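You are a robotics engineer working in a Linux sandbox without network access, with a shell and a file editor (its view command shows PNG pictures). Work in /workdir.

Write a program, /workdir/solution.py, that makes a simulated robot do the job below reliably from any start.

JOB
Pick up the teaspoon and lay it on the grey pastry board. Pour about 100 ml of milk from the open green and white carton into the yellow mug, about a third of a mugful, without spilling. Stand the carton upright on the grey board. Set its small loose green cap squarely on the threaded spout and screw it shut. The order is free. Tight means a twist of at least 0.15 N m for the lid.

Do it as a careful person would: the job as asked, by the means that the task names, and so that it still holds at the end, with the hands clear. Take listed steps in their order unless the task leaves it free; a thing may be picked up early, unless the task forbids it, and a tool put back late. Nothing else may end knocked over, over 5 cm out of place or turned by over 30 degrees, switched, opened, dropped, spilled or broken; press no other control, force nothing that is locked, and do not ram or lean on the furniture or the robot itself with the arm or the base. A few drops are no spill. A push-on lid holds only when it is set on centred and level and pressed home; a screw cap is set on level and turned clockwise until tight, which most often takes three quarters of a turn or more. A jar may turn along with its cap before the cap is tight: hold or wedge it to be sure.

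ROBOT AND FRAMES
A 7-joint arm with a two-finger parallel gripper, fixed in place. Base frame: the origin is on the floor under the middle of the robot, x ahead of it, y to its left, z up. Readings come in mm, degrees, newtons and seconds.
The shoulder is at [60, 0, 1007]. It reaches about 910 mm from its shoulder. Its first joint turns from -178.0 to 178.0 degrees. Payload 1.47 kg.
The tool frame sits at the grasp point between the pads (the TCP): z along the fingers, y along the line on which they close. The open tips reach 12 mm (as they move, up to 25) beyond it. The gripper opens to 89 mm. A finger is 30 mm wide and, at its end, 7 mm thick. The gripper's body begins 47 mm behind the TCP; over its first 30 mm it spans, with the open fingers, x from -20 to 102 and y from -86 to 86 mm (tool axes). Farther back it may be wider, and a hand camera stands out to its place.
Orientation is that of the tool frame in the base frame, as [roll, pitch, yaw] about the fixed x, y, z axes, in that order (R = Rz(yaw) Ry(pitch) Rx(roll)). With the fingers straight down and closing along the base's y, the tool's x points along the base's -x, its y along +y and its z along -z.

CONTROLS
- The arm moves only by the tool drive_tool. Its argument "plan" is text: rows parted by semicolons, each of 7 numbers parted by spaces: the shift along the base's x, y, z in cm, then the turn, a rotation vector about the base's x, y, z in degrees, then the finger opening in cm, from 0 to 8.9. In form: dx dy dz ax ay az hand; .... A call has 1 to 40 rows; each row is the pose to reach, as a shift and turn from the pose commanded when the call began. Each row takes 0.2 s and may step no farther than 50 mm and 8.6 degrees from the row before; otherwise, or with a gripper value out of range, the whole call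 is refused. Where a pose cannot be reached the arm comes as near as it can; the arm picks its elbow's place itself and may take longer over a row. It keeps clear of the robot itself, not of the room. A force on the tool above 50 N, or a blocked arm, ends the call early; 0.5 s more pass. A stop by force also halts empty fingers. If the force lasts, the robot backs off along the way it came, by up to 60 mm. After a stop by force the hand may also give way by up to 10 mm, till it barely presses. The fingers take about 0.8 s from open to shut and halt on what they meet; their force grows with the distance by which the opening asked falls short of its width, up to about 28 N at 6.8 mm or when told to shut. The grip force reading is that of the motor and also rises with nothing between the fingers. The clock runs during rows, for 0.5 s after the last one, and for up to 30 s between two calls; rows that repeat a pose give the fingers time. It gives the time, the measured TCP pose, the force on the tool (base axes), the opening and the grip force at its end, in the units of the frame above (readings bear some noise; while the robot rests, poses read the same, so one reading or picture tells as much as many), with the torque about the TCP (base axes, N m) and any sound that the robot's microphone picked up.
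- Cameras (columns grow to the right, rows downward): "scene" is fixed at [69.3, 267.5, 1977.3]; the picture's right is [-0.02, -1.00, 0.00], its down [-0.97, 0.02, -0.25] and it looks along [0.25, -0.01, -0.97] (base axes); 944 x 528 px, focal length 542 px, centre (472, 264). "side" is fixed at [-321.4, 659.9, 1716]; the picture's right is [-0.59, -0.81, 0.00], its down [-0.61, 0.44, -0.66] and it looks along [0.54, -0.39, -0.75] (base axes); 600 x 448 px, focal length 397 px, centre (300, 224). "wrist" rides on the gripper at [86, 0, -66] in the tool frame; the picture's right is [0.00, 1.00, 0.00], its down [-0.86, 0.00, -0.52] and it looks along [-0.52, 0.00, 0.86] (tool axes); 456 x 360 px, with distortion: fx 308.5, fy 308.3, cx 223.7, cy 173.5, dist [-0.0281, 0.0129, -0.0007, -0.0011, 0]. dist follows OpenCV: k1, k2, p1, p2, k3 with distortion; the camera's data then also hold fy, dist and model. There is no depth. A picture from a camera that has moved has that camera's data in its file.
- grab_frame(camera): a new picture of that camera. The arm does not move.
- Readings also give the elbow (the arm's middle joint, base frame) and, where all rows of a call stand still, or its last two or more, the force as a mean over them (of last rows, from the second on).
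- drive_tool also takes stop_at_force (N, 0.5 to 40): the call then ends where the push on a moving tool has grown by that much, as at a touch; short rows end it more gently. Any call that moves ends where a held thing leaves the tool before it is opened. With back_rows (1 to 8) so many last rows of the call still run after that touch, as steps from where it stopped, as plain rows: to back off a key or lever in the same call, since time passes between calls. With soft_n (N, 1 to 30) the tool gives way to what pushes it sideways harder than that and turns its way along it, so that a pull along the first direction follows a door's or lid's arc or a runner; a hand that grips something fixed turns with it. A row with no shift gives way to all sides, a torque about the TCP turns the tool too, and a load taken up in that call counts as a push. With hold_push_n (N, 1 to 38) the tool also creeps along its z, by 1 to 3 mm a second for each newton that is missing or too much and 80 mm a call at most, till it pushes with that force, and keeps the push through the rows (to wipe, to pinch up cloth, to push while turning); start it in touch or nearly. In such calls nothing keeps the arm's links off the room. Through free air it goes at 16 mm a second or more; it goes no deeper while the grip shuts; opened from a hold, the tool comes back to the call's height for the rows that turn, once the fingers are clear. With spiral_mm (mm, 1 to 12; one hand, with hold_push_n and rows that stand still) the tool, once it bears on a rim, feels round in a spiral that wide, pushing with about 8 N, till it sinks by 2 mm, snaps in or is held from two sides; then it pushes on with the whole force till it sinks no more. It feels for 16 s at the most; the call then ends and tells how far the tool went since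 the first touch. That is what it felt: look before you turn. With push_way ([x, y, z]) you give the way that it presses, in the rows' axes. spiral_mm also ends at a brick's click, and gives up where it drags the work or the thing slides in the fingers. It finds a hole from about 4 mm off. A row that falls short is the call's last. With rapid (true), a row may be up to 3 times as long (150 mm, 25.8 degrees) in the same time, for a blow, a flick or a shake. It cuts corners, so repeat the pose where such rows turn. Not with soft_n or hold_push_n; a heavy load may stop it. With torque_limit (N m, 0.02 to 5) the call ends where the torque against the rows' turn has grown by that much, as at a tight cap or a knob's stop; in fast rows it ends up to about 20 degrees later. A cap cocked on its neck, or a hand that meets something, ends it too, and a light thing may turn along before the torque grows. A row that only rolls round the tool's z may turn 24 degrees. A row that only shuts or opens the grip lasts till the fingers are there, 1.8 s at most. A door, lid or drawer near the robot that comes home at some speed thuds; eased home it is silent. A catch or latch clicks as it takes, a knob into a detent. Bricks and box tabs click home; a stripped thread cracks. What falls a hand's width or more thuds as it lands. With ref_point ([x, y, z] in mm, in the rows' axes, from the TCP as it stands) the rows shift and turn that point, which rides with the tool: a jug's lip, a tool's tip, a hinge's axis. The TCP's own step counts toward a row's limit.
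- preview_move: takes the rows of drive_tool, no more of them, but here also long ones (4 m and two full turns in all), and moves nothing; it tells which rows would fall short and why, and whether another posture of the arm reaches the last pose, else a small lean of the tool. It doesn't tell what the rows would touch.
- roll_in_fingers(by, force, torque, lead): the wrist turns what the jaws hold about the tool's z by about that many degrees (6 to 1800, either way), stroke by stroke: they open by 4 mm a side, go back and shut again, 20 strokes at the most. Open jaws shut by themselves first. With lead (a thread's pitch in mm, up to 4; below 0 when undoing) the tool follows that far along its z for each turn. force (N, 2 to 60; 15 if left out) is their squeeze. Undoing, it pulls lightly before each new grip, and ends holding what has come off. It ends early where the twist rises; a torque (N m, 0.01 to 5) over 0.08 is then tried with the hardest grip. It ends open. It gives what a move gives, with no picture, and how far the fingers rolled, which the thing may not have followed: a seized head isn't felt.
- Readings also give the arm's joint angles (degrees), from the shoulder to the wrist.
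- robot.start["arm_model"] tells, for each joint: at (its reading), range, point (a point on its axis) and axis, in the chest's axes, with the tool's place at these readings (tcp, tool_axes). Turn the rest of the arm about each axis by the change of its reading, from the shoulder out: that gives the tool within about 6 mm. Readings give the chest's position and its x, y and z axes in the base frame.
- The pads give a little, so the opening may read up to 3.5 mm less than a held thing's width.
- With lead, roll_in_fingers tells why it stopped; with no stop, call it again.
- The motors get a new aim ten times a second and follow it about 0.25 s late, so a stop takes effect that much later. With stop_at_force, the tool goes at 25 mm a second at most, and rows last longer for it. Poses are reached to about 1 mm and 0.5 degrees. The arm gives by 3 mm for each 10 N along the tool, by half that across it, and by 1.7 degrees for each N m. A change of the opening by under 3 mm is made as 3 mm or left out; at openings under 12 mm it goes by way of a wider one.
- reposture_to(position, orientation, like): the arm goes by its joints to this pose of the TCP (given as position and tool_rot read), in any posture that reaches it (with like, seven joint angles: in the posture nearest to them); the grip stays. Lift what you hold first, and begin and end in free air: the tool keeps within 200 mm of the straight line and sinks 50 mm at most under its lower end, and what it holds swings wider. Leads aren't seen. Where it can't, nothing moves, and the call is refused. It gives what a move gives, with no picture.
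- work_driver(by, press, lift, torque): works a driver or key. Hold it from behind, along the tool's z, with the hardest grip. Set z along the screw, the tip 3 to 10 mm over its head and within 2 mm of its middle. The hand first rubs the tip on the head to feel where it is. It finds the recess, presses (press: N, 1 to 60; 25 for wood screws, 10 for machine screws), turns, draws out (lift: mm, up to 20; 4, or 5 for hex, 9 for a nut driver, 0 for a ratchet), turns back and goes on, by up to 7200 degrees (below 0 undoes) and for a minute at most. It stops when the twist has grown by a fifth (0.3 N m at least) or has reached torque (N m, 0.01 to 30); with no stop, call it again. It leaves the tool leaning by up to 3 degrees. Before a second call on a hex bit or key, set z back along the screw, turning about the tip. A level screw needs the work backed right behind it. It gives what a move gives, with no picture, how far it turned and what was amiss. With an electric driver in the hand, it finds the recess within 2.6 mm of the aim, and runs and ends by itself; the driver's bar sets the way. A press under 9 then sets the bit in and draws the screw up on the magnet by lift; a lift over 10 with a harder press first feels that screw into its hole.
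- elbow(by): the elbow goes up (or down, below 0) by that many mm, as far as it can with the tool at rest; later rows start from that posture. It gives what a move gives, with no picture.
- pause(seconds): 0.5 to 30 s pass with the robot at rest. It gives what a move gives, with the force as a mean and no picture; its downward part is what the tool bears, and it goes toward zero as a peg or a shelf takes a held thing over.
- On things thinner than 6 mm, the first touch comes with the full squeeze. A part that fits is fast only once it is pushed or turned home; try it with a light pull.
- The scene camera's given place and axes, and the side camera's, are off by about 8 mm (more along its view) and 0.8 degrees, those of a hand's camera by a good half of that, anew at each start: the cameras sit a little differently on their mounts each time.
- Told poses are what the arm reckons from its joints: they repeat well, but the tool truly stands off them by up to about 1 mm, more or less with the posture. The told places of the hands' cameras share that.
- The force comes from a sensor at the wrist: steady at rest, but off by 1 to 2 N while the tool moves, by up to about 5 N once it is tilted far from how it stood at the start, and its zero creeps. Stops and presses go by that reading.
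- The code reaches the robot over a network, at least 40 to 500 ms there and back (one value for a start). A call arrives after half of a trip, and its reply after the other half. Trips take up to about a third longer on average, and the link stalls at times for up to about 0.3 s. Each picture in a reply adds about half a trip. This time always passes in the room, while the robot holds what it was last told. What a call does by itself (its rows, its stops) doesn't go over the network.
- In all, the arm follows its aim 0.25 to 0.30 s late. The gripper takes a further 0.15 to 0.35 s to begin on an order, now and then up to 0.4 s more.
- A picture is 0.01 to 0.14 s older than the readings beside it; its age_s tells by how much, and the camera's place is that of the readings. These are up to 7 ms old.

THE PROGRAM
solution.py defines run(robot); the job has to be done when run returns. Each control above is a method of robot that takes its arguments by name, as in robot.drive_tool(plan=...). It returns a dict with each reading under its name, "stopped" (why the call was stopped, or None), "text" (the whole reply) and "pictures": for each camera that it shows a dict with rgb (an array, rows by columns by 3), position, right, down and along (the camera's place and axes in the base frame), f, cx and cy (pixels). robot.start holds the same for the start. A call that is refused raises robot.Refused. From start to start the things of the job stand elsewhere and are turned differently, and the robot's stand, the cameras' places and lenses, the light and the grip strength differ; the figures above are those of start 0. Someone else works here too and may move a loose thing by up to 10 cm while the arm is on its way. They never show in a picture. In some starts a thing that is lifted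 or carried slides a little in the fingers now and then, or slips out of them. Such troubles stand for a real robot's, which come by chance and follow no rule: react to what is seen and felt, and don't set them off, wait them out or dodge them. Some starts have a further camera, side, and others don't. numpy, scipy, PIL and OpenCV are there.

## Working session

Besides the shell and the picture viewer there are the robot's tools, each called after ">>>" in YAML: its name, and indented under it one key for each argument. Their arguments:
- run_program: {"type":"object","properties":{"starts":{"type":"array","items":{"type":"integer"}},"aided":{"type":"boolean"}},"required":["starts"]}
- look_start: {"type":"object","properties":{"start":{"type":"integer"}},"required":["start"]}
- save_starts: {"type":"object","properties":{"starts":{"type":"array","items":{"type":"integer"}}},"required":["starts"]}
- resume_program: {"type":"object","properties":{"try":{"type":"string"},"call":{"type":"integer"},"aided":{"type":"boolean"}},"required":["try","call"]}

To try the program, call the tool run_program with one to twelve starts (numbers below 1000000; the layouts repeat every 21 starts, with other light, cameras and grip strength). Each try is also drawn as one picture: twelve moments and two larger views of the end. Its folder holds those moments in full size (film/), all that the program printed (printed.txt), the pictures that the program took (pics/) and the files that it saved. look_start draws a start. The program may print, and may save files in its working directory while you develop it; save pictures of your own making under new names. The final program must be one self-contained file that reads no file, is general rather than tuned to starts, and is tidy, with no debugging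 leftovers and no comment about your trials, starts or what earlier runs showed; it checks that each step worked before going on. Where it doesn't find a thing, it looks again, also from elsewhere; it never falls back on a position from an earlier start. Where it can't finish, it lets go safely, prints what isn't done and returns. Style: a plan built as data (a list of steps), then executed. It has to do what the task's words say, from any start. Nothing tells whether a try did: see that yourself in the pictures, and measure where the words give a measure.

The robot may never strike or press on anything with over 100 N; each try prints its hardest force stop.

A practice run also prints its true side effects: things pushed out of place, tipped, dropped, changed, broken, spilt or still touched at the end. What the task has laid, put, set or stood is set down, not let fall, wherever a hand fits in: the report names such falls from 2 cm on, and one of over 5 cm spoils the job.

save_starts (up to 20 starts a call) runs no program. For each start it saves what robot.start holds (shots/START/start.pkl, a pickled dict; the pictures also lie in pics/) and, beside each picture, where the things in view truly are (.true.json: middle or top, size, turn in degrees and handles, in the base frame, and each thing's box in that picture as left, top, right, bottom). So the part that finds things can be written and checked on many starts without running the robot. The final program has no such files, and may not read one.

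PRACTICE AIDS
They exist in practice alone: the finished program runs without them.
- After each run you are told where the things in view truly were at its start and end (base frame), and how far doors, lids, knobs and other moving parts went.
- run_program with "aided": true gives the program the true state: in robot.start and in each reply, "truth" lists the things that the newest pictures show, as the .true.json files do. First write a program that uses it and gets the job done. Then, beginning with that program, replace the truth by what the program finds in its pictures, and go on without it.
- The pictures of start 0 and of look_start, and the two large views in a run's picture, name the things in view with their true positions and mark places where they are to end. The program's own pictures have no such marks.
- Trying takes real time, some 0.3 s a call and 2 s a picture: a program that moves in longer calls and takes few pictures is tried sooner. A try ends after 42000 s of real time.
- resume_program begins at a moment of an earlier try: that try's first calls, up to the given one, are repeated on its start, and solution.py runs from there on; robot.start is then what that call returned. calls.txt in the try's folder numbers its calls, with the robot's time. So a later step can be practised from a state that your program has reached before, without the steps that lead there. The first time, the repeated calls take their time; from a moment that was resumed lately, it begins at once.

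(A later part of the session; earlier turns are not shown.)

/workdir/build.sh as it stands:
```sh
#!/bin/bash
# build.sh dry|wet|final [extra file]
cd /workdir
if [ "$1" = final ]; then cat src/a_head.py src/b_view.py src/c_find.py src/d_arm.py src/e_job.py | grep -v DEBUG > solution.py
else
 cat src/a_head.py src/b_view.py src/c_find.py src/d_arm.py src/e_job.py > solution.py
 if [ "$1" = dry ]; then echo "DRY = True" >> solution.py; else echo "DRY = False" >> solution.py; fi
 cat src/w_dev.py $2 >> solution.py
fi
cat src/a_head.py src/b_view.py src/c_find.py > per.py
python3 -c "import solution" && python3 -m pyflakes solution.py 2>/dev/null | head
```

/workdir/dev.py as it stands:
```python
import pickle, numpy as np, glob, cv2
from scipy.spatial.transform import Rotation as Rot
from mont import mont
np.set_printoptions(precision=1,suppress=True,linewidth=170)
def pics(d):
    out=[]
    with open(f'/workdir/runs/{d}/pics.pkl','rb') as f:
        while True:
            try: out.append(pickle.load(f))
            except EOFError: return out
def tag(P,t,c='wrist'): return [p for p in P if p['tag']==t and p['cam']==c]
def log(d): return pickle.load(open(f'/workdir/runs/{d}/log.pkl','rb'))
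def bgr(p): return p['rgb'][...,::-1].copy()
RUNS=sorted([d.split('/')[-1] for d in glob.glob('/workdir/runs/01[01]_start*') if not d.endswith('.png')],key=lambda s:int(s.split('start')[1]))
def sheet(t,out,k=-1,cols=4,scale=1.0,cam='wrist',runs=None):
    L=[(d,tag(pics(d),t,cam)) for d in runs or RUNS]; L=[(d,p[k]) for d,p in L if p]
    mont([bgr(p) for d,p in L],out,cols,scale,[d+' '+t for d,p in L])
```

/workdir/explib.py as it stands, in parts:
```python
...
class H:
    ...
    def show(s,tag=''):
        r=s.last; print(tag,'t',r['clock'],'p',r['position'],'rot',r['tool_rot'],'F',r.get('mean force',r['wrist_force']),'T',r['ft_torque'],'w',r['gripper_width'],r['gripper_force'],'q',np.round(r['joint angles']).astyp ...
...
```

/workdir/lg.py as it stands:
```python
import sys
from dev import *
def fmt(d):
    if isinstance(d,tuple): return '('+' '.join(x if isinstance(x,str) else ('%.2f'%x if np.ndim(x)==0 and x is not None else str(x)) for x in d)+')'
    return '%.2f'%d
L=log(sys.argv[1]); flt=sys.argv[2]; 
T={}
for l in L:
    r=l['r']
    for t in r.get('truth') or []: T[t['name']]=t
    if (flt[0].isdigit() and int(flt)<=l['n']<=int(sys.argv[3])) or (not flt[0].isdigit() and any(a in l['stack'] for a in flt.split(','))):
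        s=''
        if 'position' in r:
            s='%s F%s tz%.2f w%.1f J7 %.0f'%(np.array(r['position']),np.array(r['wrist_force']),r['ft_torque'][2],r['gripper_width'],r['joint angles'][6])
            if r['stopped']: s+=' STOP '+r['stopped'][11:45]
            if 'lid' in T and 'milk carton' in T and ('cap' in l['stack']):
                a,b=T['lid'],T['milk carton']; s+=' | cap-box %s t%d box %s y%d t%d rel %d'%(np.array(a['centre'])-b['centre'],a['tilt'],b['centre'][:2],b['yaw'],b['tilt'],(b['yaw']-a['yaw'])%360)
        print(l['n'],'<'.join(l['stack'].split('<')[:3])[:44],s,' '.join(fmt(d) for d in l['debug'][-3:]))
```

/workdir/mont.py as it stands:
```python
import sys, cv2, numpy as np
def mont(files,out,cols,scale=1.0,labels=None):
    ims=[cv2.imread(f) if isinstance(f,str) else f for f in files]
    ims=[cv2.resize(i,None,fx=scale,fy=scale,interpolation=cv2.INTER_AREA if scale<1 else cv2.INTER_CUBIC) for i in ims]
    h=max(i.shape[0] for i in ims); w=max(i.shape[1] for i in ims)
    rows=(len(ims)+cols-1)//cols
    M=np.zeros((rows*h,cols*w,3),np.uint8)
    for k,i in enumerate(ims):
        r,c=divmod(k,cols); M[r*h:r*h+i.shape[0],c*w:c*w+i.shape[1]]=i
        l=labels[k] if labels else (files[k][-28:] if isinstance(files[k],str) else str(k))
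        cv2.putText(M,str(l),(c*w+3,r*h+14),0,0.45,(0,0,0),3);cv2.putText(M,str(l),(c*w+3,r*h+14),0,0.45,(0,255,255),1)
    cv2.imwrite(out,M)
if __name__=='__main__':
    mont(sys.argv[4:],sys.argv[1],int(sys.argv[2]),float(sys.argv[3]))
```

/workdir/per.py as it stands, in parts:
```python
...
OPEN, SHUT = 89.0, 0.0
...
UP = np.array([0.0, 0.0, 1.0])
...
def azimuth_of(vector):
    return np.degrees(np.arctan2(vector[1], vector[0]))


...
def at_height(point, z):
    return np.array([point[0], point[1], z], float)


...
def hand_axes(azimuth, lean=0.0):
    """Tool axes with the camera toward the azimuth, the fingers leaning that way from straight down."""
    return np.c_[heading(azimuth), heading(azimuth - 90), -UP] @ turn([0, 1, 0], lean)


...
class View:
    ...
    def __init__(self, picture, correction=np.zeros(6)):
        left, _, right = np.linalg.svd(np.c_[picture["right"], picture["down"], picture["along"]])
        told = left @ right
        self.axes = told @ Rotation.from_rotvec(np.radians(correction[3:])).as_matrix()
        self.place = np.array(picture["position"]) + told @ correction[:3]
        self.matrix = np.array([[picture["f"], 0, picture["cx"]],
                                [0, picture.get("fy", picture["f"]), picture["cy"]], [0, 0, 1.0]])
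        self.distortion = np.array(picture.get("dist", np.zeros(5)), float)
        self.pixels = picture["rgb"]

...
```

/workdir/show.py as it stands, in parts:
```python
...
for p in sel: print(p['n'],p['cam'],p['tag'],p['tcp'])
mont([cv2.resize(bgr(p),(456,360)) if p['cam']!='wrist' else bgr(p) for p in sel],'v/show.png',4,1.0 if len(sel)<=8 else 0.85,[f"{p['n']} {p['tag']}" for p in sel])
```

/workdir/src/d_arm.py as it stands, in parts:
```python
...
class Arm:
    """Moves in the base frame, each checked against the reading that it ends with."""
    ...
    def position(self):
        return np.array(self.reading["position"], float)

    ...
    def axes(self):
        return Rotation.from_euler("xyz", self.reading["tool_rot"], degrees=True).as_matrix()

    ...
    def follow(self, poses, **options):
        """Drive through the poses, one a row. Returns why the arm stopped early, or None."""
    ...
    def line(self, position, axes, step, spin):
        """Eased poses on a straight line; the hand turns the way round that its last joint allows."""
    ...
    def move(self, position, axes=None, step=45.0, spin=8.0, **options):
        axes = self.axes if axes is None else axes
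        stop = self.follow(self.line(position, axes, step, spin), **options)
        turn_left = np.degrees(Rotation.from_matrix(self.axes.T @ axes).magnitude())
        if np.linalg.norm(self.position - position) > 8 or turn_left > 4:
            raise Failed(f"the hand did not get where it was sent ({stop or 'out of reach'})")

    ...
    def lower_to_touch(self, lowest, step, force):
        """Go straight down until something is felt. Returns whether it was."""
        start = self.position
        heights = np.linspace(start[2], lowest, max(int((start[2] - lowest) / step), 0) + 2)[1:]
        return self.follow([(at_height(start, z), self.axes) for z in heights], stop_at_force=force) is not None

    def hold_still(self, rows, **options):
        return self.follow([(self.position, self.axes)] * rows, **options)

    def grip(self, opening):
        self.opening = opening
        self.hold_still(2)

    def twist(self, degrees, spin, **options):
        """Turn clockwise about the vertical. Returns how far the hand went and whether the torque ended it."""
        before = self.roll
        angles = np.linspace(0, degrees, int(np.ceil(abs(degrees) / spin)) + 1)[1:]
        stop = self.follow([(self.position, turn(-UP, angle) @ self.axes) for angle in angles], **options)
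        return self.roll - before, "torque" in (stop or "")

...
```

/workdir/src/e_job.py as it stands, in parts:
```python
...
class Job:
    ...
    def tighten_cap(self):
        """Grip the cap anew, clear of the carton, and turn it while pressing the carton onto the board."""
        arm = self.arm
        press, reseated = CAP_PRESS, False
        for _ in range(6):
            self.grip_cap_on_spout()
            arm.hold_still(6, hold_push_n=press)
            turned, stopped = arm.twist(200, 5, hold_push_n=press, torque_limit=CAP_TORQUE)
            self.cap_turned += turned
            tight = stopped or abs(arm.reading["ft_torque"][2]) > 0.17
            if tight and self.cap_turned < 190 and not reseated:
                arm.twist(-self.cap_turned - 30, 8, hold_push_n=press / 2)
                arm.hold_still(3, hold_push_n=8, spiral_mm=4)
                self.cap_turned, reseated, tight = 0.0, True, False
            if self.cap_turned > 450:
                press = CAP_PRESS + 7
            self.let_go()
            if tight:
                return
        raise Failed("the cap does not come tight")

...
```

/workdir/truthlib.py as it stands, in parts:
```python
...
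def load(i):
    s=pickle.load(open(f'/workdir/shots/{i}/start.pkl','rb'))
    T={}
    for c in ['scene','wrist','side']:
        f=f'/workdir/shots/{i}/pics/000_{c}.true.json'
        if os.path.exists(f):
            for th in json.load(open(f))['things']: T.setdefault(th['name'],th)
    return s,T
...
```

```bash
cd /workdir; python3 lg.py 015_start4 120 145; echo; python3 lg.py 015_start13 118 152
```

```text
120 lower_to_touch<set_cap_on<screw_cap [ 334.1  323.7 1110.8] F[ 0.3 -0.2  0.2] tz-0.01 w26.8 J7 -152 STOP row 10: the force on the tool chan | cap-box [  1.   1. 123.] t0 box [334.0, 323.0] y66 t0 rel 252 
121 hold_still<set_cap_on<screw_cap [ 334.9  323.  1110.8] F[-0.3  1.1  7.4] tz-0.02 w26.8 J7 -152 | cap-box [  2.   2. 122.] t0 box [334.0, 322.0] y66 t0 rel 253 
122 twist<set_cap_on<screw_cap [ 335.4  322.5 1113.4] F[ 0.5 -1.   7.8] tz0.00 w26.8 J7 -5 | cap-box [  5. -10. 122.] t1 box [330.0, 332.0] y64 t5 rel 40 
123 hold_still<grip<let_go [ 335.5  322.8 1113.1] F[0.5 0.  0.3] tz-0.01 w45.2 J7 -5 | cap-box [  0.   0. 118.] t0 box [334.0, 323.0] y60 t0 rel 21 
124 move<rise<let_go [ 335.2  322.8 1144.3] F[ 0.5 -0.2 -0.1] tz-0.01 w45.2 J7 -5 | cap-box [  0.   0. 118.] t0 box [334.0, 323.0] y60 t0 rel 21 
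125 move<travel<look [ 310.   292.1 1154.9] F[0.2 0.5 0.1] tz-0.04 w88.4 J7 2 | cap-box [  0.   0. 118.] t0 box [334.0, 323.0] y60 t0 rel 21 
126 look<sight_capped_carton<grip_cap_on_spout  
127 move<grip_cap_on_spout<tighten_cap [ 334.2  322.7 1139.9] F[ 0.5  0.1 -0.1] tz-0.01 w44.8 J7 -96 | cap-box [  0.   0. 118.] t0 box [334.0, 323.0] y60 t0 rel 21 0.90 (0.86 1.00)
128 move<grip_cap_on_spout<tighten_cap [ 335.6  322.9 1104.9] F[0.3 0.  0.1] tz-0.01 w44.8 J7 -96 | cap-box [  0.   0. 118.] t0 box [334.0, 323.0] y60 t0 rel 21 
129 hold_still<grip<grip_cap_on_spout [ 335.6  322.8 1104.7] F[ 0.1 -0.3  0.3] tz-0.01 w27.2 J7 -96 | cap-box [  1.   0. 117.] t0 box [334.0, 323.0] y60 t0 rel 21 
130 hold_still<tighten_cap<screw_cap [ 336.4  323.4 1104.5] F[-2.  -3.2 24.7] tz0.01 w27.2 J7 -96 | cap-box [  0.   0. 117.] t0 box [335.0, 324.0] y60 t0 rel 21 
131 twist<tighten_cap<screw_cap [ 336.2  324.3 1102. ] F[-2.5 -0.7 24.5] tz0.01 w27.2 J7 101 | cap-box [  1.   0. 115.] t1 box [336.0, 324.0] y57 t1 rel 218 
132 hold_still<grip<let_go [ 336.6  324.3 1102.1] F[ 0.3 -0.1  0. ] tz-0.01 w45.2 J7 101 | cap-box [  0.   0. 116.] t0 box [335.0, 325.0] y57 t0 rel 218 
133 move<rise<let_go [ 336.1  322.2 1132.9] F[ 0.4 -0.2  0.1] tz-0.01 w45.2 J7 100 | cap-box [  0.   0. 116.] t0 box [335.0, 325.0] y57 t0 rel 218 
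134 move<rise<let_go [ 336.   322.4 1149. ] F[ 0.4 -0.3  0.1] tz-0.02 w45.2 J7 100 
135 move<travel<look [ 309.9  292.8 1155.4] F[-0.4  0.1  0.2] tz-0.05 w88.4 J7 13 | cap-box [  0.   0. 116.] t0 box [335.0, 325.0] y57 t0 rel 218 
136 look<sight_capped_carton<grip_cap_on_spout  
137 move<grip_cap_on_spout<tighten_cap [ 336.4  325.  1139.1] F[0.2 0.  0.2] tz-0.01 w45.2 J7 -91 | cap-box [  0.   0. 116.] t0 box [335.0, 325.0] y57 t0 rel 218 0.95 (0.86 0.99)
138 move<grip_cap_on_spout<tighten_cap [ 336.9  325.6 1105.5] F[ 0.3 -0.2  0.1] tz-0.01 w45.2 J7 -90 | cap-box [  0.   0. 116.] t0 box [335.0, 325.0] y57 t0 rel 218 
139 hold_still<grip<grip_cap_on_spout [ 336.9  325.7 1105.7] F[-0.1 -0.3  0.1] tz-0.01 w26.8 J7 -90 | cap-box [  1.   0. 115.] t0 box [335.0, 326.0] y57 t0 rel 218 
140 hold_still<tighten_cap<screw_cap [ 336.9  326.4 1105.6] F[-1.  -4.5 24.6] tz0.02 w26.8 J7 -90 | cap-box [  1.   1. 115.] t0 box [335.0, 326.0] y57 t1 rel 218 
141 twist<tighten_cap<screw_cap [ 339.5  327.4 1104.4] F[0.  0.3 0.7] tz-0.02 w26.8 J7 5 STOP row 21: the torque grew by the amo | cap-box [  0.   0. 115.] t0 box [341.0, 329.0] y23 t0 rel 282 
142 hold_still<grip<let_go [ 339.5  327.4 1104.4] F[ 0.1  0.1 -0.1] tz-0.01 w44.8 J7 5 | cap-box [  0.   0. 115.] t0 box [341.0, 329.0] y23 t0 rel 282 
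143 move<rise<let_go [ 339.6  327.3 1150. ] F[0.  0.3 0. ] tz0.00 w44.8 J7 3 | cap-box [  0.   0. 115.] t0 box [341.0, 329.0] y23 t0 rel 282 
144 move<travel<look [ 186.3  464.2 1149.9] F[0.8 0.6 0. ] tz0.02 w88.4 J7 8 
145 move<travel<look [187.7 463.2 986.2] F[0.1 0.6 0.1] tz-0.03 w88.4 J7 10 

118 move<set_cap_on<screw_cap [ 332.6  330.1 1124.9] F[0.1 0.  0.4] tz-0.02 w26.8 J7 -153 | cap-box [  1.   0. 136.] t0 box [332.0, 330.0] y66 t0 rel 251 0.73 (1.00 1.00)
119 lower_to_touch<set_cap_on<screw_cap [ 332.9  330.8 1111.3] F[-0.2  0.1  0.8] tz0.00 w26.8 J7 -153 STOP row 10: the force on the tool chan | cap-box [  1.   1. 122.] t0 box [332.0, 330.0] y66 t0 rel 251 
120 hold_still<set_cap_on<screw_cap [ 333.3  331.3 1111.3] F[-1.6 -0.5  8.2] tz-0.02 w26.8 J7 -154 | cap-box [  2.   1. 122.] t0 box [332.0, 330.0] y66 t0 rel 250 
121 twist<set_cap_on<screw_cap [ 334.3  331.3 1113.3] F[ 0.4 -0.9  7.8] tz-0.02 w26.8 J7 -5 | cap-box [  1. -10. 122.] t1 box [333.0, 341.0] y61 t6 rel 36 
122 hold_still<grip<let_go [ 334.2  331.4 1112.9] F[ 0.   0.2 -0.1] tz-0.02 w45.2 J7 -5 | cap-box [  7.   6. 118.] t39 box [328.0, 328.0] y62 t0 rel 43 
123 move<rise<let_go [ 334.2  330.8 1144.7] F[-0.1  0.5 -0.2] tz-0.02 w45.2 J7 -6 | cap-box [  7.   6. 118.] t39 box [328.0, 328.0] y62 t0 rel 43 
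124 move<travel<look [ 309.2  300.4 1154.2] F[0.1 0.6 0.2] tz-0.04 w88.8 J7 0 | cap-box [  7.   6. 118.] t39 box [328.0, 328.0] y62 t0 rel 43 
125 look<sight_capped_carton<grip_cap_on_spout  
126 move<grip_cap_on_spout<tighten_cap [ 329.3  328.8 1140.7] F[-0.1 -0.1  0.4] tz-0.01 w45.2 J7 -97 | cap-box [  7.   6. 118.] t39 box [328.0, 328.0] y62 t0 rel 43 0.87 (0.85 0.61)
127 move<grip_cap_on_spout<tighten_cap [ 330.3  328.8 1104.6] F[0.  0.1 0.2] tz-0.02 w45.2 J7 -97 | cap-box [  7.   6. 118.] t39 box [328.0, 328.0] y62 t0 rel 43 
128 hold_still<grip<grip_cap_on_spout [ 330.3  328.9 1104.8] F[-0.1  0.   0.3] tz-0.02 w28.9 J7 -98 | cap-box [  2.   2. 119.] t16 box [328.0, 328.0] y62 t0 rel 54 
129 hold_still<tighten_cap<screw_cap [ 330.9  330.3 1104.7] F[-1.4 -1.8 25.5] tz-0.02 w28.9 J7 -97 | cap-box [  2.   2. 118.] t15 box [329.0, 329.0] y62 t0 rel 54 
130 twist<tighten_cap<screw_cap [ 329.3  330.7 1104.9] F[-3.7 -0.5 25.5] tz0.00 w28.9 J7 100 | cap-box [  0.  -2. 118.] t17 box [330.0, 332.0] y55 t1 rel 247 
131 hold_still<grip<let_go [ 329.4  331.  1105.1] F[0.2 0.4 0.2] tz-0.02 w45.2 J7 100 | cap-box [  0.   0. 118.] t0 box [328.0, 332.0] y55 t0 rel 233 
132 move<rise<let_go [ 329.7  329.  1133.1] F[0.2 0.3 0. ] tz-0.02 w45.2 J7 100 | cap-box [  0.   0. 118.] t0 box [328.0, 332.0] y55 t0 rel 233 
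133 move<rise<let_go [ 329.9  329.1 1149.4] F[-0.3  0.3 -0.1] tz-0.02 w45.2 J7 100 
134 move<travel<look [ 305.4  297.9 1153.8] F[0.1 0.7 0.4] tz-0.04 w88.4 J7 10 | cap-box [  0.   0. 118.] t0 box [328.0, 332.0] y55 t0 rel 233 
135 look<sight_capped_carton<grip_cap_on_spout  
136 move<grip_cap_on_spout<tighten_cap [ 329.6  332.3 1139.9] F[-0.3 -0.1  0.3] tz-0.02 w44.9 J7 -93 | cap-box [  0.   0. 118.] t0 box [328.0, 332.0] y55 t0 rel 233 0.82 (0.86 1.00)
137 move<grip_cap_on_spout<tighten_cap [ 329.1  332.6 1105.6] F[0.1 0.2 0.4] tz-0.02 w44.9 J7 -92 | cap-box [  0.   0. 118.] t0 box [328.0, 332.0] y55 t0 rel 233 
138 hold_still<grip<grip_cap_on_spout [ 329.1  332.5 1105.7] F[-0.5 -0.2  0.4] tz-0.01 w26.8 J7 -92 | cap-box [  0.   1. 117.] t0 box [328.0, 332.0] y55 t0 rel 233 
139 hold_still<tighten_cap<screw_cap [ 329.1  333.4 1105.7] F[-1.3 -3.6 25.3] tz0.02 w26.8 J7 -92 | cap-box [  1.   1. 117.] t0 box [328.0, 333.0] y55 t0 rel 234 
140 twist<tighten_cap<screw_cap [ 328.1  333.8 1102.8] F[-3.1 -0.8 24.2] tz0.00 w26.8 J7 103 | cap-box [  0.   1. 115.] t0 box [329.0, 333.0] y54 t0 rel 74 
141 hold_still<grip<let_go [ 328.4  334.8 1102.6] F[-0.1  0.3  0. ] tz-0.02 w44.9 J7 103 | cap-box [  0.   0. 116.] t0 box [328.0, 333.0] y53 t0 rel 73 
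142 move<rise<let_go [ 329.   332.1 1133.8] F[-0.1  0.2  0.1] tz-0.03 w45.2 J7 102 | cap-box [  0.   0. 116.] t0 box [328.0, 333.0] y53 t0 rel 73 
143 move<rise<let_go [ 329.   332.2 1149.8] F[-0.1  0.   0.1] tz-0.02 w44.9 J7 102 
144 move<travel<look [ 304.2  302.7 1154.6] F[-0.1  0.2  0.2] tz-0.04 w88.8 J7 20 | cap-box [  0.   0. 116.] t0 box [328.0, 333.0] y53 t0 rel 73 
145 look<sight_capped_carton<grip_cap_on_spout  
146 move<grip_cap_on_spout<tighten_cap [ 329.1  331.9 1139.6] F[-0.1  0.1  0.2] tz-0.02 w45.2 J7 -80 | cap-box [  0.   0. 116.] t0 box [328.0, 333.0] y53 t0 rel 73 0.79 (0.86 1.00)
147 move<grip_cap_on_spout<tighten_cap [ 329.9  331.9 1105. ] F[-0.1  0.1  0.1] tz-0.02 w45.2 J7 -78 | cap-box [  0.   0. 116.] t0 box [328.0, 333.0] y53 t0 rel 73 
148 hold_still<grip<grip_cap_on_spout [ 329.9  332.1 1105.3] F[0.4 0.5 0.1] tz-0.02 w27.2 J7 -78 | cap-box [  0.   0. 116.] t0 box [328.0, 333.0] y53 t0 rel 73 
149 hold_still<tighten_cap<screw_cap [ 330.3  332.7 1105.2] F[-0.8 -3.7 24.6] tz0.00 w27.2 J7 -79 | cap-box [  0.   0. 115.] t0 box [328.0, 334.0] y53 t0 rel 74 
150 twist<tighten_cap<screw_cap [ 331.9  333.3 1104.2] F[-0.5 -0.5  0.7] tz-0.02 w27.2 J7 13 STOP row 22: the torque grew by the amo | cap-box [  0.   1. 114.] t0 box [334.0, 335.0] y13 t0 rel 137 
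151 hold_still<grip<let_go [ 332.2  334.4 1104.4] F[-0.1  0.3  0.1] tz-0.02 w45.2 J7 13 | cap-box [  0.   0. 115.] t0 box [334.0, 335.0] y13 t0 rel 137 
152 move<rise<let_go [ 332.3  333.9 1150.1] F[-0.3  0.1  0.5] tz-0.02 w45.2 J7 11 | cap-box [  0.   0. 115.] t0 box [334.0, 335.0] y13 t0 rel 137 
```

```bash
cd /workdir; python3 - <<'EOF'
from dev import *
L=log('015_start4')
for n in (121,130,131,132,133):
    l=L[n-1]; print(n,l['stack'],{k:(v if k!='plan' else v[:90]+'...'+v[-50:]) for k,v in l['kw'].items()}); print('   ',l['r']['text'][:900].replace('\n',' | '))
for s in [1,2,3,4,5,6,7,8,9,10,11,13]:
    L=log(f'015_start{s}')
    for i,l in enumerate(L):
        if l['stack'].startswith('lower_to_touch<set_cap_on'):
            T={t['name']:t for t in l['r']['truth']}; m=L[i+1]['r']
            print(s,l['n'],l['r']['position'],np.array(T['lid']['centre'])-T['milk carton']['centre'],'tq0',L[i-1]['r']['ft_torque'],'| spiral',m['position'],m['wrist_force'],m['ft_torque'],m.get('the tool went since the first touch'),'%.1f'%(m['clock']-l['r']['clock']))
sheet('spout2','v/show.png',runs=RUNS[:8])
EOF
```

```text
121 hold_still<set_cap_on<screw_cap {'plan': '0.000 0.000 0.000 0.000 0.000 0.000 0.000; 0.000 0.000 0.000 0.000 0.000 0.000 0.000; 0.00...0 0.000; 0.000 0.000 0.000 0.000 0.000 0.000 0.000', 'hold_push_n': 8, 'spiral_mm': 4}
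    clock: 272.2 | position: [334.9, 323.0, 1110.8] | tool_rot: [179.6, 0.3, -155.1] | wrist_force: [-0.3, 1.1, 7.4] | mean force: [0.18, -0.34, 7.82] | ft_torque: [-0.08, 0.03, -0.02] | gripper_width: 26.8 | gripper_force: 27.6 | joint angles: [72.9, -11.2, -20.6, 104.5, -3.7, 85.5, -152.0] | elbow: [75.1, -13.9, 1304.0] | joints allow a turn about the tool's z of: [330.0, -20.0] | the tool went since the first touch: [0.6, -0.9, 0.0] | chest position: [-0.2, 0.1, 1006.9] | chest axes: [[1.0, 0.0, 0.0001], [0.0, 1.0, 0.0], [-0.0001, 0.0, 1.0]]
130 hold_still<tighten_cap<screw_cap {'plan': '0.000 0.000 0.000 0.000 0.000 0.000 0.000; 0.000 0.000 0.000 0.000 0.000 0.000 0.000; 0.00...0 0.000; 0.000 0.000 0.000 0.000 0.000 0.000 0.000', 'hold_push_n': 25.0}
    clock: 295.1 | position: [336.4, 323.4, 1104.5] | tool_rot: [179.4, 0.2, 149.3] | wrist_force: [-2.0, -3.2, 24.7] | mean force: [-1.67, -2.73, 19.11] | ft_torque: [-0.32, 0.15, 0.01] | gripper_width: 27.2 | gripper_force: 28.3 | joint angles: [76.8, -11.4, -24.0, 105.6, -4.7, 84.3, -95.6] | elbow: [77.9, -16.0, 1304.0] | joints allow a turn about the tool's z of: [270.0, -80.0] | chest position: [-0.4, -0.2, 1006.9] | chest axes: [[1.0, 0.0, 0.0004], [0.0, 1.0, 0.0004], [-0.0004, -0.0004, 1.0]]
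131 twist<tighten_cap<screw_cap {'plan': '0.000 0.000 0.000 -0.000 0.000 -5.000 0.000; 0.000 0.000 0.000 -0.000 0.000 -10.000 0.000;....000; 0.000 0.000 0.000 0.000 -0.000 160.000 0.000', 'hold_push_n': 25.0, 'torque_limit': 0.2}
    clock: 303.8 | position: [336.2, 324.3, 1102.0] | tool_rot: [-179.0, 0.3, -50.6] | wrist_force: [-2.5, -0.7, 24.5] | ft_torque: [-0.25, 0.13, 0.01] | gripper_width: 27.2 | gripper_force: 27.9 | joint angles: [53.4, -10.6, -3.4, 106.4, -0.6, 83.2, 100.7] | elbow: [61.2, -4.1, 1304.9] | joints allow a turn about the tool's z of: [70.0, -280.0] | chest position: [-0.4, -0.2, 1006.9] | chest axes: [[1.0, 0.0, 0.0004], [0.0, 1.0, 0.0003], [-0.0004, -0.0003, 1.0]]
132 hold_still<grip<let_go<tighten_cap<screw_cap {'plan': '0.000 0.000 0.000 0.000 0.000 0.000 4.500; 0.000 0.000 0.000 0.000 0.000 0.000 4.500...0 4.500; 0.000 0.000 0.000 0.000 0.000 0.000 4.500'}
    clock: 305.9 | position: [336.6, 324.3, 1102.1] | tool_rot: [-179.1, 0.2, -50.6] | wrist_force: [0.3, -0.1, 0.0] | mean force: [0.04, -0.12, 0.22] | ft_torque: [0.01, 0.04, -0.01] | gripper_width: 45.2 | gripper_force: 0.1 | joint angles: [53.2, -10.6, -3.2, 106.3, -0.6, 83.3, 100.7] | elbow: [61.2, -4.1, 1304.9] | joints allow a turn about the tool's z of: [70.0, -280.0] | chest position: [-0.1, 0.1, 1006.9] | chest axes: [[1.0, 0.0, 0.0], [0.0, 1.0, 0.0], [0.0, 0.0, 1.0]]
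133 move<rise<let_go<tighten_cap<screw_cap {'plan': '0.000 0.000 1.197 0.000 0.000 0.000 4.500; 0.000 0.000 3.592 0.000 0.000 0.000 4.500; 0.00...0 4.500; 0.000 0.000 4.790 0.000 0.000 0.000 4.500'}
    clock: 307.1 | position: [336.1, 322.2, 1132.9] | tool_rot: [-179.8, 0.1, -50.6] | wrist_force: [0.4, -0.2, 0.1] | ft_torque: [0.01, 0.06, -0.01] | gripper_width: 45.2 | gripper_force: 0.0 | joint angles: [52.7, -9.4, -2.9, 99.8, -0.5, 89.3, 100.4] | elbow: [65.3, 1.9, 1305.1] | joints allow a turn about the tool's z of: [70.0, -280.0] | chest position: [-0.1, 0.1, 1006.9] | chest axes: [[1.0, 0.0, 0.0], [0.0, 1.0, 0.0], [0.0, 0.0, 1.0]]
1 123 [329.2, 326.1, 1107.2] [ -1.   0. 117.] tq0 [0.0, 0.04, 0.0] | spiral [329.7, 325.0, 1106.9] [1.1, 1.4, 8.1] [0.03, -0.22, 0.01] [0.7, -0.9, -0.1] 17.6
2 162 [331.5, 326.2, 1106.5] [  0.   0. 117.] tq0 [0.01, 0.02, 0.0] | spiral [332.0, 325.8, 1106.5] [1.2, 1.4, 8.8] [0.18, 0.12, -0.05] [0.1, -0.5, 0.0] 17.4
3 121 [283.1, -293.0, 1111.7] [ -1.   2. 123.] tq0 [0.05, 0.04, 0.01] | spiral [283.7, -291.7, 1111.4] [-0.9, -1.5, 7.3] [-0.06, 0.08, 0.0] [0.7, 0.9, 0.0] 17.3
4 120 [334.1, 323.7, 1110.8] [  1.   1. 123.] tq0 [-0.02, 0.05, -0.01] | spiral [334.9, 323.0, 1110.8] [-0.3, 1.1, 7.4] [-0.08, 0.03, -0.02] [0.6, -0.9, 0.0] 17.4
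5 124 [416.2, -60.1, 1107.9] [  0.  -1. 122.] tq0 [-0.07, 0.02, 0.01] | spiral [416.0, -60.3, 1107.9] [0.6, 1.8, 7.2] [0.01, 0.01, -0.03] [-0.4, -0.4, 0.0] 17.3
6 123 [325.8, 332.4, 1110.6] [  1.   1. 123.] tq0 [0.07, -0.02, 0.01] | spiral [326.0, 333.3, 1110.4] [-0.4, -1.8, 7.1] [0.0, 0.05, -0.01] [0.2, 0.7, -0.1] 17.7
7 118 [330.4, 327.2, 1114.9] [  2.   1. 123.] tq0 [0.08, 0.02, 0.0] | spiral [330.5, 326.7, 1114.9] [0.4, 0.5, 7.4] [0.04, 0.07, 0.0] [0.1, -0.5, 0.0] 17.2
8 122 [363.4, 362.5, 1110.4] [  1.   0. 117.] tq0 [0.0, 0.05, 0.0] | spiral [362.9, 362.1, 1110.0] [-0.5, 0.2, 7.2] [0.01, -0.03, -0.04] [-0.6, -0.4, -0.3] 17.5
9 120 [331.8, 320.0, 1106.4] [  0.   0. 117.] tq0 [0.02, -0.01, 0.01] | spiral [333.0, 319.7, 1105.6] [1.3, -0.5, 7.0] [0.01, -0.03, 0.0] [0.6, -0.5, -0.7] 17.2
10 119 [332.0, 326.0, 1108.6] [  0.  -1. 122.] tq0 [-0.03, -0.01, -0.02] | spiral [333.4, 326.0, 1104.0] [0.1, -1.1, 7.5] [-0.15, -0.08, 0.0] [1.0, -0.6, -4.5] 17.5
11 122 [364.6, 282.2, 1106.3] [  0.   0. 118.] tq0 [0.01, -0.01, 0.01] | spiral [364.0, 281.8, 1106.4] [0.9, 0.9, 7.1] [0.01, -0.03, -0.03] [-0.8, -0.6, 0.0] 17.3
13 119 [332.9, 330.8, 1111.3] [  1.   1. 122.] tq0 [0.0, 0.03, -0.02] | spiral [333.3, 331.3, 1111.3] [-1.6, -0.5, 8.2] [-0.12, 0.09, -0.02] [0.2, 0.4, 0.0] 17.3
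```

View /workdir/v/show.png

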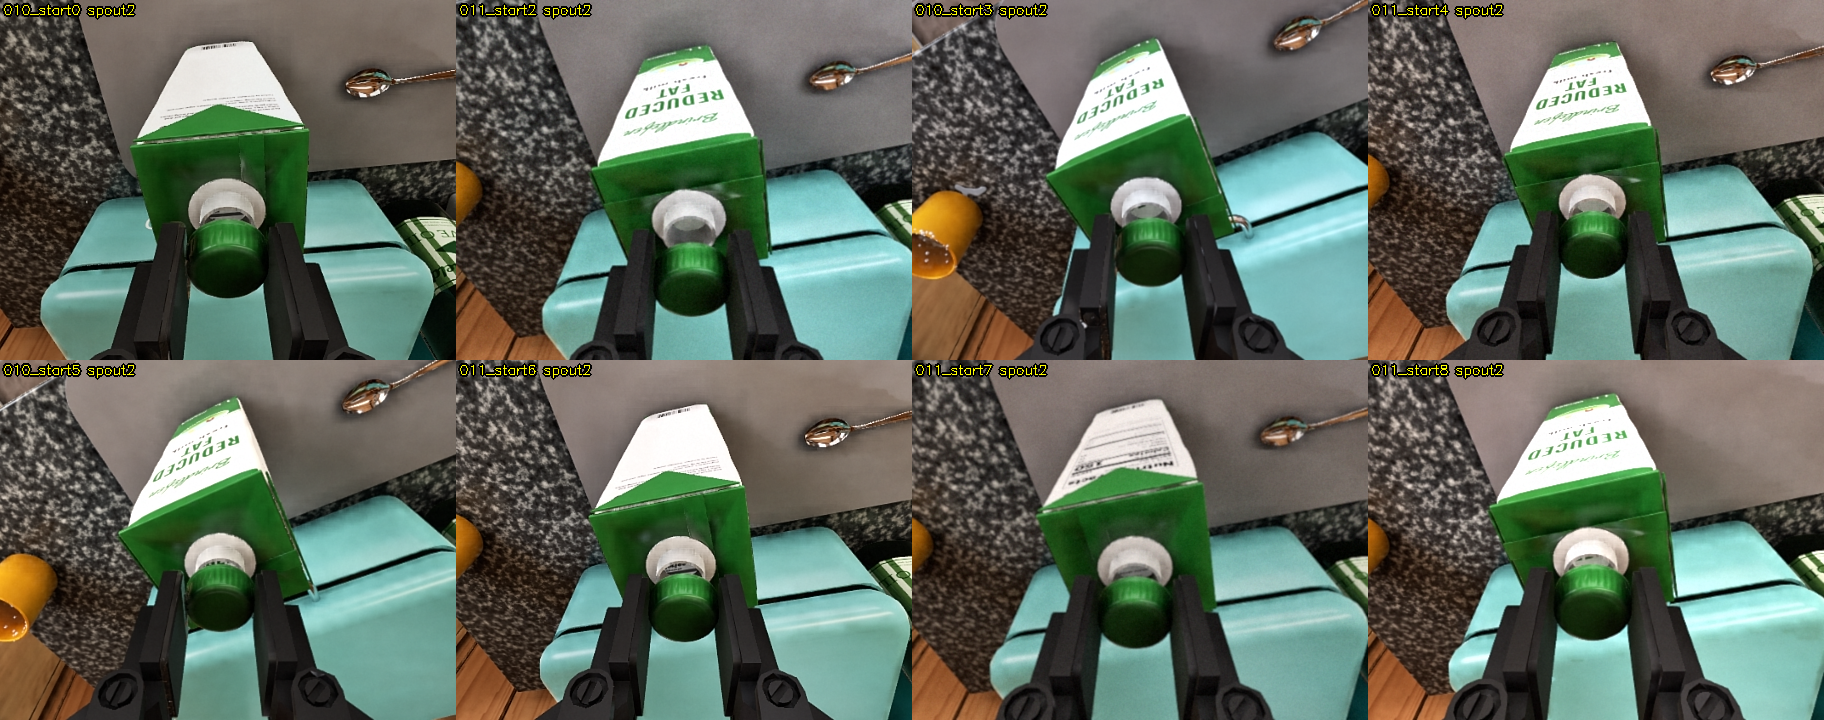

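```bash
cd /workdir; cat > x_cap.py <<'EOF'

def run(robot):
    warnings.simplefilter('ignore')
    robot.start.setdefault('arm_model', {'point': [[0,0,0],[60,0,0]]})
    arm = Arm(robot); arm.opening = SHUT
    p0 = arm.position; R = hand_axes(azimuth_of(arm.axes[:, 1]) + 90); out = []
    def touch(off, top):
        arm.move(at_height(p0 + R @ np.r_[off, 0], top), R, step=10)
        pre = arm.position
        arm.lower_to_touch(top - 25, 2, 3)
        r = arm.reading; g = robot.grab_frame(camera='wrist'); T = {t['name']: t for t in g['truth']}
        out.append(dict(off=off, pre=pre, pos=arm.position, R=arm.axes, R0=R, p0=p0, pic=g['pictures']['wrist'], T=T, tq=r['ft_torque'], F=r['wrist_force']))
        z = arm.position[2]
        arm.move(at_height(arm.position, top), step=10)
        return z
    z = touch([-4, 0], p0[2]); top = z + 4
    for dx in (-2, -1, 0, 1, 2):
        for dy in (-2, -1, 0, 1, 2): touch([dx, dy], top)
    pickle.dump(out, open('touch.pkl', 'wb'))
    best = [o for o in out if o['pos'][2] < z - 3]
    if best:
        c = np.mean([o['off'] for o in best], 0)
        arm.move(at_height(p0 + R @ np.r_[c, 0], top), R, step=10); arm.lower_to_touch(top - 25, 2, 3); print('seat', arm.position, z)
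        arm.twist(120, 8, hold_push_n=8, torque_limit=0.1); print(arm.position)
        arm.hold_still(6, hold_push_n=25); print(arm.position, arm.reading['wrist_force'])
        arm.hold_still(8, hold_push_n=1); print(arm.position, arm.reading['wrist_force'])
        arm.grip(45); a = arm.position; arm.follow(arm.line(a + 30 * UP, arm.axes, 20, 8)); print('rise', arm.position - a)
EOF
./build.sh dry x_cap.py; python3 lg.py 015_start6 122 122;python3 lg.py 015_start3 120 120; python3 lg.py 015_start7 117 117
```

```text
122 move<set_cap_on<screw_cap [ 325.8  332.2 1124.5] F[-0.2 -0.5 -0.4] tz0.01 w26.6 J7 -154 | cap-box [  1.   1. 137.] t0 box [326.0, 332.0] y65 t0 rel 244 0.68 (1.00 0.97)
120 move<set_cap_on<screw_cap [ 282.6 -293.2 1124.4] F[ 0.3 -0.3  0.1] tz0.01 w27.0 J7 -125 | cap-box [ -2.   1. 135.] t0 box [284.0, -294.0] y155 t0 rel 57 0.99 (1.00 0.93)
117 move<set_cap_on<screw_cap [ 330.3  327.2 1124.8] F[ 0.1 -0.5 -0.3] tz0.00 w26.8 J7 -153 | cap-box [  1.   1. 132.] t0 box [329.0, 326.0] y-115 t0 rel 64 1.10 (1.00 0.98)
```

>>> resume_program:
  try: "runs/015_start6"
  call: 122
  aided: true

```text
start 6: the program ran to its end; ended at 466 s after 111 calls; force stops 0; side effects: none; picture: runs/016_start6/film.png
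truly, at the start (base frame, mm): teaspoon middle [597.0, 174.0, 935.0], turned -45.0 degrees; pastry board middle [240.0, 446.0, 848.0], turned -45.0 degrees; milk carton middle [460.0, 208.0, 961.0], turned 30.0 degrees; mug middle [611.0, 160.0, 887.0], turned -45.0 degrees; lid middle [474.0, 92.0, 850.0], turned -45.0 degrees
truly, at the end (base frame, mm): teaspoon middle [161.0, 518.0, 860.0], turned -39.0 degrees; pastry board middle [240.0, 446.0, 848.0], turned -45.0 degrees; milk carton middle [324.0, 331.0, 968.0], turned 64.0 degrees; mug middle [611.0, 160.0, 887.0], turned -45.0 degrees; lid middle [296.0, 234.0, 857.0], turned 96.0 degrees; bread box lid middle [509.0, 530.0, 983.0], turned to -0.0 degrees (shut 0.0, open 92.0); bread box middle [509.0, 531.0, 902.0], turned -45.0 degrees; wine cart drawer middle [404.0, 375.0, 754.0], slid to 0.0 (shut 0.0, open 328.0); slice of bread middle [551.0, 487.0, 856.0]; oil bottle middle [326.0, 685.0, 989.0], turned -53.0 degrees
truly, parts that move: bread box lid turns from 0 (shut) to 92 (open) degrees: -0 at the start, -0 to -0 on the way, -0 at the end; wine cart drawer slides from 0 (shut) to 328 (open) mm: 0 at the start, 0 to 0 on the way, 0 at the end
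seat [ 326.1  331.1 1110.4] 1110.6
[ 326.7  330.9 1112.4]
[ 327.7  331.2 1105.3] [-0.1, -3.3, 21.6]
[ 326.5  330.8 1105.8] [-0.4, -0.8, 0.3]
rise [-0.3 -0.4 30.4]
```

```bash
cd /workdir; python3 - <<'EOF'
from dev import *
O=pickle.load(open('runs/016_start6/touch.pkl','rb'))
np.set_printoptions(precision=2)
for o in O:
    R=o['R0']; T=o['T']
    print(o['off'],'pre',((o['pre']-o['p0'])@R)[:2],'at',((o['pos']-o['p0'])@R)[:2],'z',o['pos'][2],np.array(T['lid']['centre'])-T['milk carton']['centre'],T['milk carton']['centre'],T['lid']['tilt'],np.array(o['tq'])@R)
mont([bgr(o['pic'])[150:310,140:310] for o in O[1:]],'v/show.png',5,1.6,[str(o['off'])+' %.1f'%o['pos'][2] for o in O[1:]])
EOF
```

```text
[-4, 0] pre [-3.71  0.49] at [-3.94  0.71] z 1110.6 [  5.   3. 123.] [326.0, 332.0, 968.0] 0 [-0.04 -0.02 -0.01]
[-2, -2] pre [-1.7  -2.19] at [-2.15 -1.97] z 1110.3 [  4.   0. 122.] [326.0, 332.0, 968.0] 0 [-0.05 -0.04  0.  ]
[-2, -1] pre [-2.24 -1.12] at [-2.15 -1.3 ] z 1110.5 [  4.   0. 123.] [326.0, 332.0, 968.0] 0 [-0.03  0.01 -0.01]
[-2, 0] pre [-1.88  0.4 ] at [-1.74  0.13] z 1110.4 [  3.   2. 123.] [326.0, 332.0, 968.0] 0 [-0.03 -0.03  0.  ]
[-2, 1] pre [-1.79  0.22] at [-1.66  1.07] z 1110.3 [  2.   2. 122.] [326.0, 332.0, 968.0] 0 [-0.05 -0.01  0.  ]
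[-2, 2] pre [-1.39  1.43] at [-2.15  2.06] z 1110.6 [  3.   3. 123.] [326.0, 332.0, 968.0] 0 [-0.01 -0.   -0.01]
[-1, -2] pre [-1.03 -2.86] at [-1.3  -2.77] z 1110.7 [  4.  -1. 123.] [326.0, 332.0, 968.0] 0 [-0.03 -0.04 -0.01]
[-1, -1] pre [-1.07 -0.09] at [-1.43 -0.05] z 1110.5 [  3.   1. 122.] [326.0, 332.0, 968.0] 0 [-0.05 -0.01  0.  ]
[-1, 0] pre [-1.16 -0.13] at [-1.34 -0.22] z 1110.4 [  3.   1. 123.] [326.0, 332.0, 968.0] 0 [-0.07 -0.   -0.02]
[-1, 1] pre [-0.45  1.12] at [-0.67  1.12] z 1110.6 [  2.   2. 123.] [326.0, 332.0, 968.0] 0 [-0.04 -0.02 -0.01]
[-1, 2] pre [-1.34  2.01] at [-0.99  1.97] z 1110.5 [  1.   3. 123.] [326.0, 332.0, 968.0] 1 [-0.04 -0.03  0.01]
[0, -2] pre [-0.09 -2.28] at [-0.22 -2.01] z 1110.6 [  3.  -1. 123.] [326.0, 332.0, 968.0] 0 [-0.08 -0.04 -0.01]
[0, -1] pre [ 0.45 -0.45] at [ 0.09 -0.63] z 1110.5 [  2.   0. 123.] [326.0, 332.0, 968.0] 0 [-0.05  0.03 -0.01]
[0, 0] pre [ 0.27 -0.54] at [ 0.22 -0.45] z 1110.4 [  2.   0. 123.] [326.0, 332.0, 968.0] 0 [-0.04  0.01 -0.01]
[0, 1] pre [0.54 1.16] at [0.63 0.98] z 1110.6 [  1.   1. 122.] [326.0, 332.0, 968.0] 0 [-0.04 -0.   -0.01]
[0, 2] pre [-0.05  1.88] at [0.36 1.74] z 1110.3 [  1.   2. 122.] [326.0, 332.0, 968.0] 0 [-0.06 -0.04 -0.01]
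[1, -2] pre [ 0.31 -1.74] at [ 0.54 -1.97] z 1110.3 [  2.  -2. 123.] [326.0, 332.0, 968.0] 0 [-0.05 -0.03  0.  ]
[1, -1] pre [ 1.16 -0.76] at [ 1.43 -1.07] z 1106.0 [  1.   0. 117.] [326.0, 331.0, 969.0] 0 [-0.02 -0.04 -0.01]
[1, 0] pre [0.49 0.58] at [0.76 0.49] z 1110.4 [  1.   1. 123.] [326.0, 332.0, 968.0] 0 [-0.03 -0.03 -0.01]
[1, 1] pre [0.72 0.58] at [1.48 0.85] z 1110.4 [  0.   1. 122.] [326.0, 332.0, 968.0] 0 [-0.02 -0.03 -0.01]
[1, 2] pre [0.8  1.97] at [1.03 1.52] z 1110.4 [  0.   2. 122.] [326.0, 332.0, 968.0] 0 [-0.02 -0.04  0.  ]
[2, -2] pre [ 2.24 -1.79] at [ 2.01 -1.79] z 1110.6 [  0.  -2. 123.] [326.0, 332.0, 968.0] 0 [-0.08 -0.03  0.  ]
[2, -1] pre [ 2.01 -1.56] at [ 2.1  -1.07] z 1110.3 [  0.  -1. 122.] [326.0, 332.0, 968.0] 0 [-0.08 -0.04  0.01]
[2, 0] pre [2.33 0.05] at [2.24 0.  ] z 1110.4 [ -1.   0. 122.] [326.0, 332.0, 968.0] 0 [-0.05 -0.03  0.  ]
[2, 1] pre [1.88 1.16] at [1.74 1.21] z 1110.3 [ -1.   1. 122.] [326.0, 332.0, 968.0] 0 [-0.04 -0.07 -0.01]
[2, 2] pre [2.59 1.75] at [2.23 1.79] z 1110.2 [ -2.   1. 122.] [326.0, 332.0, 968.0] 0 [-0.02 -0.04 -0.02]
```

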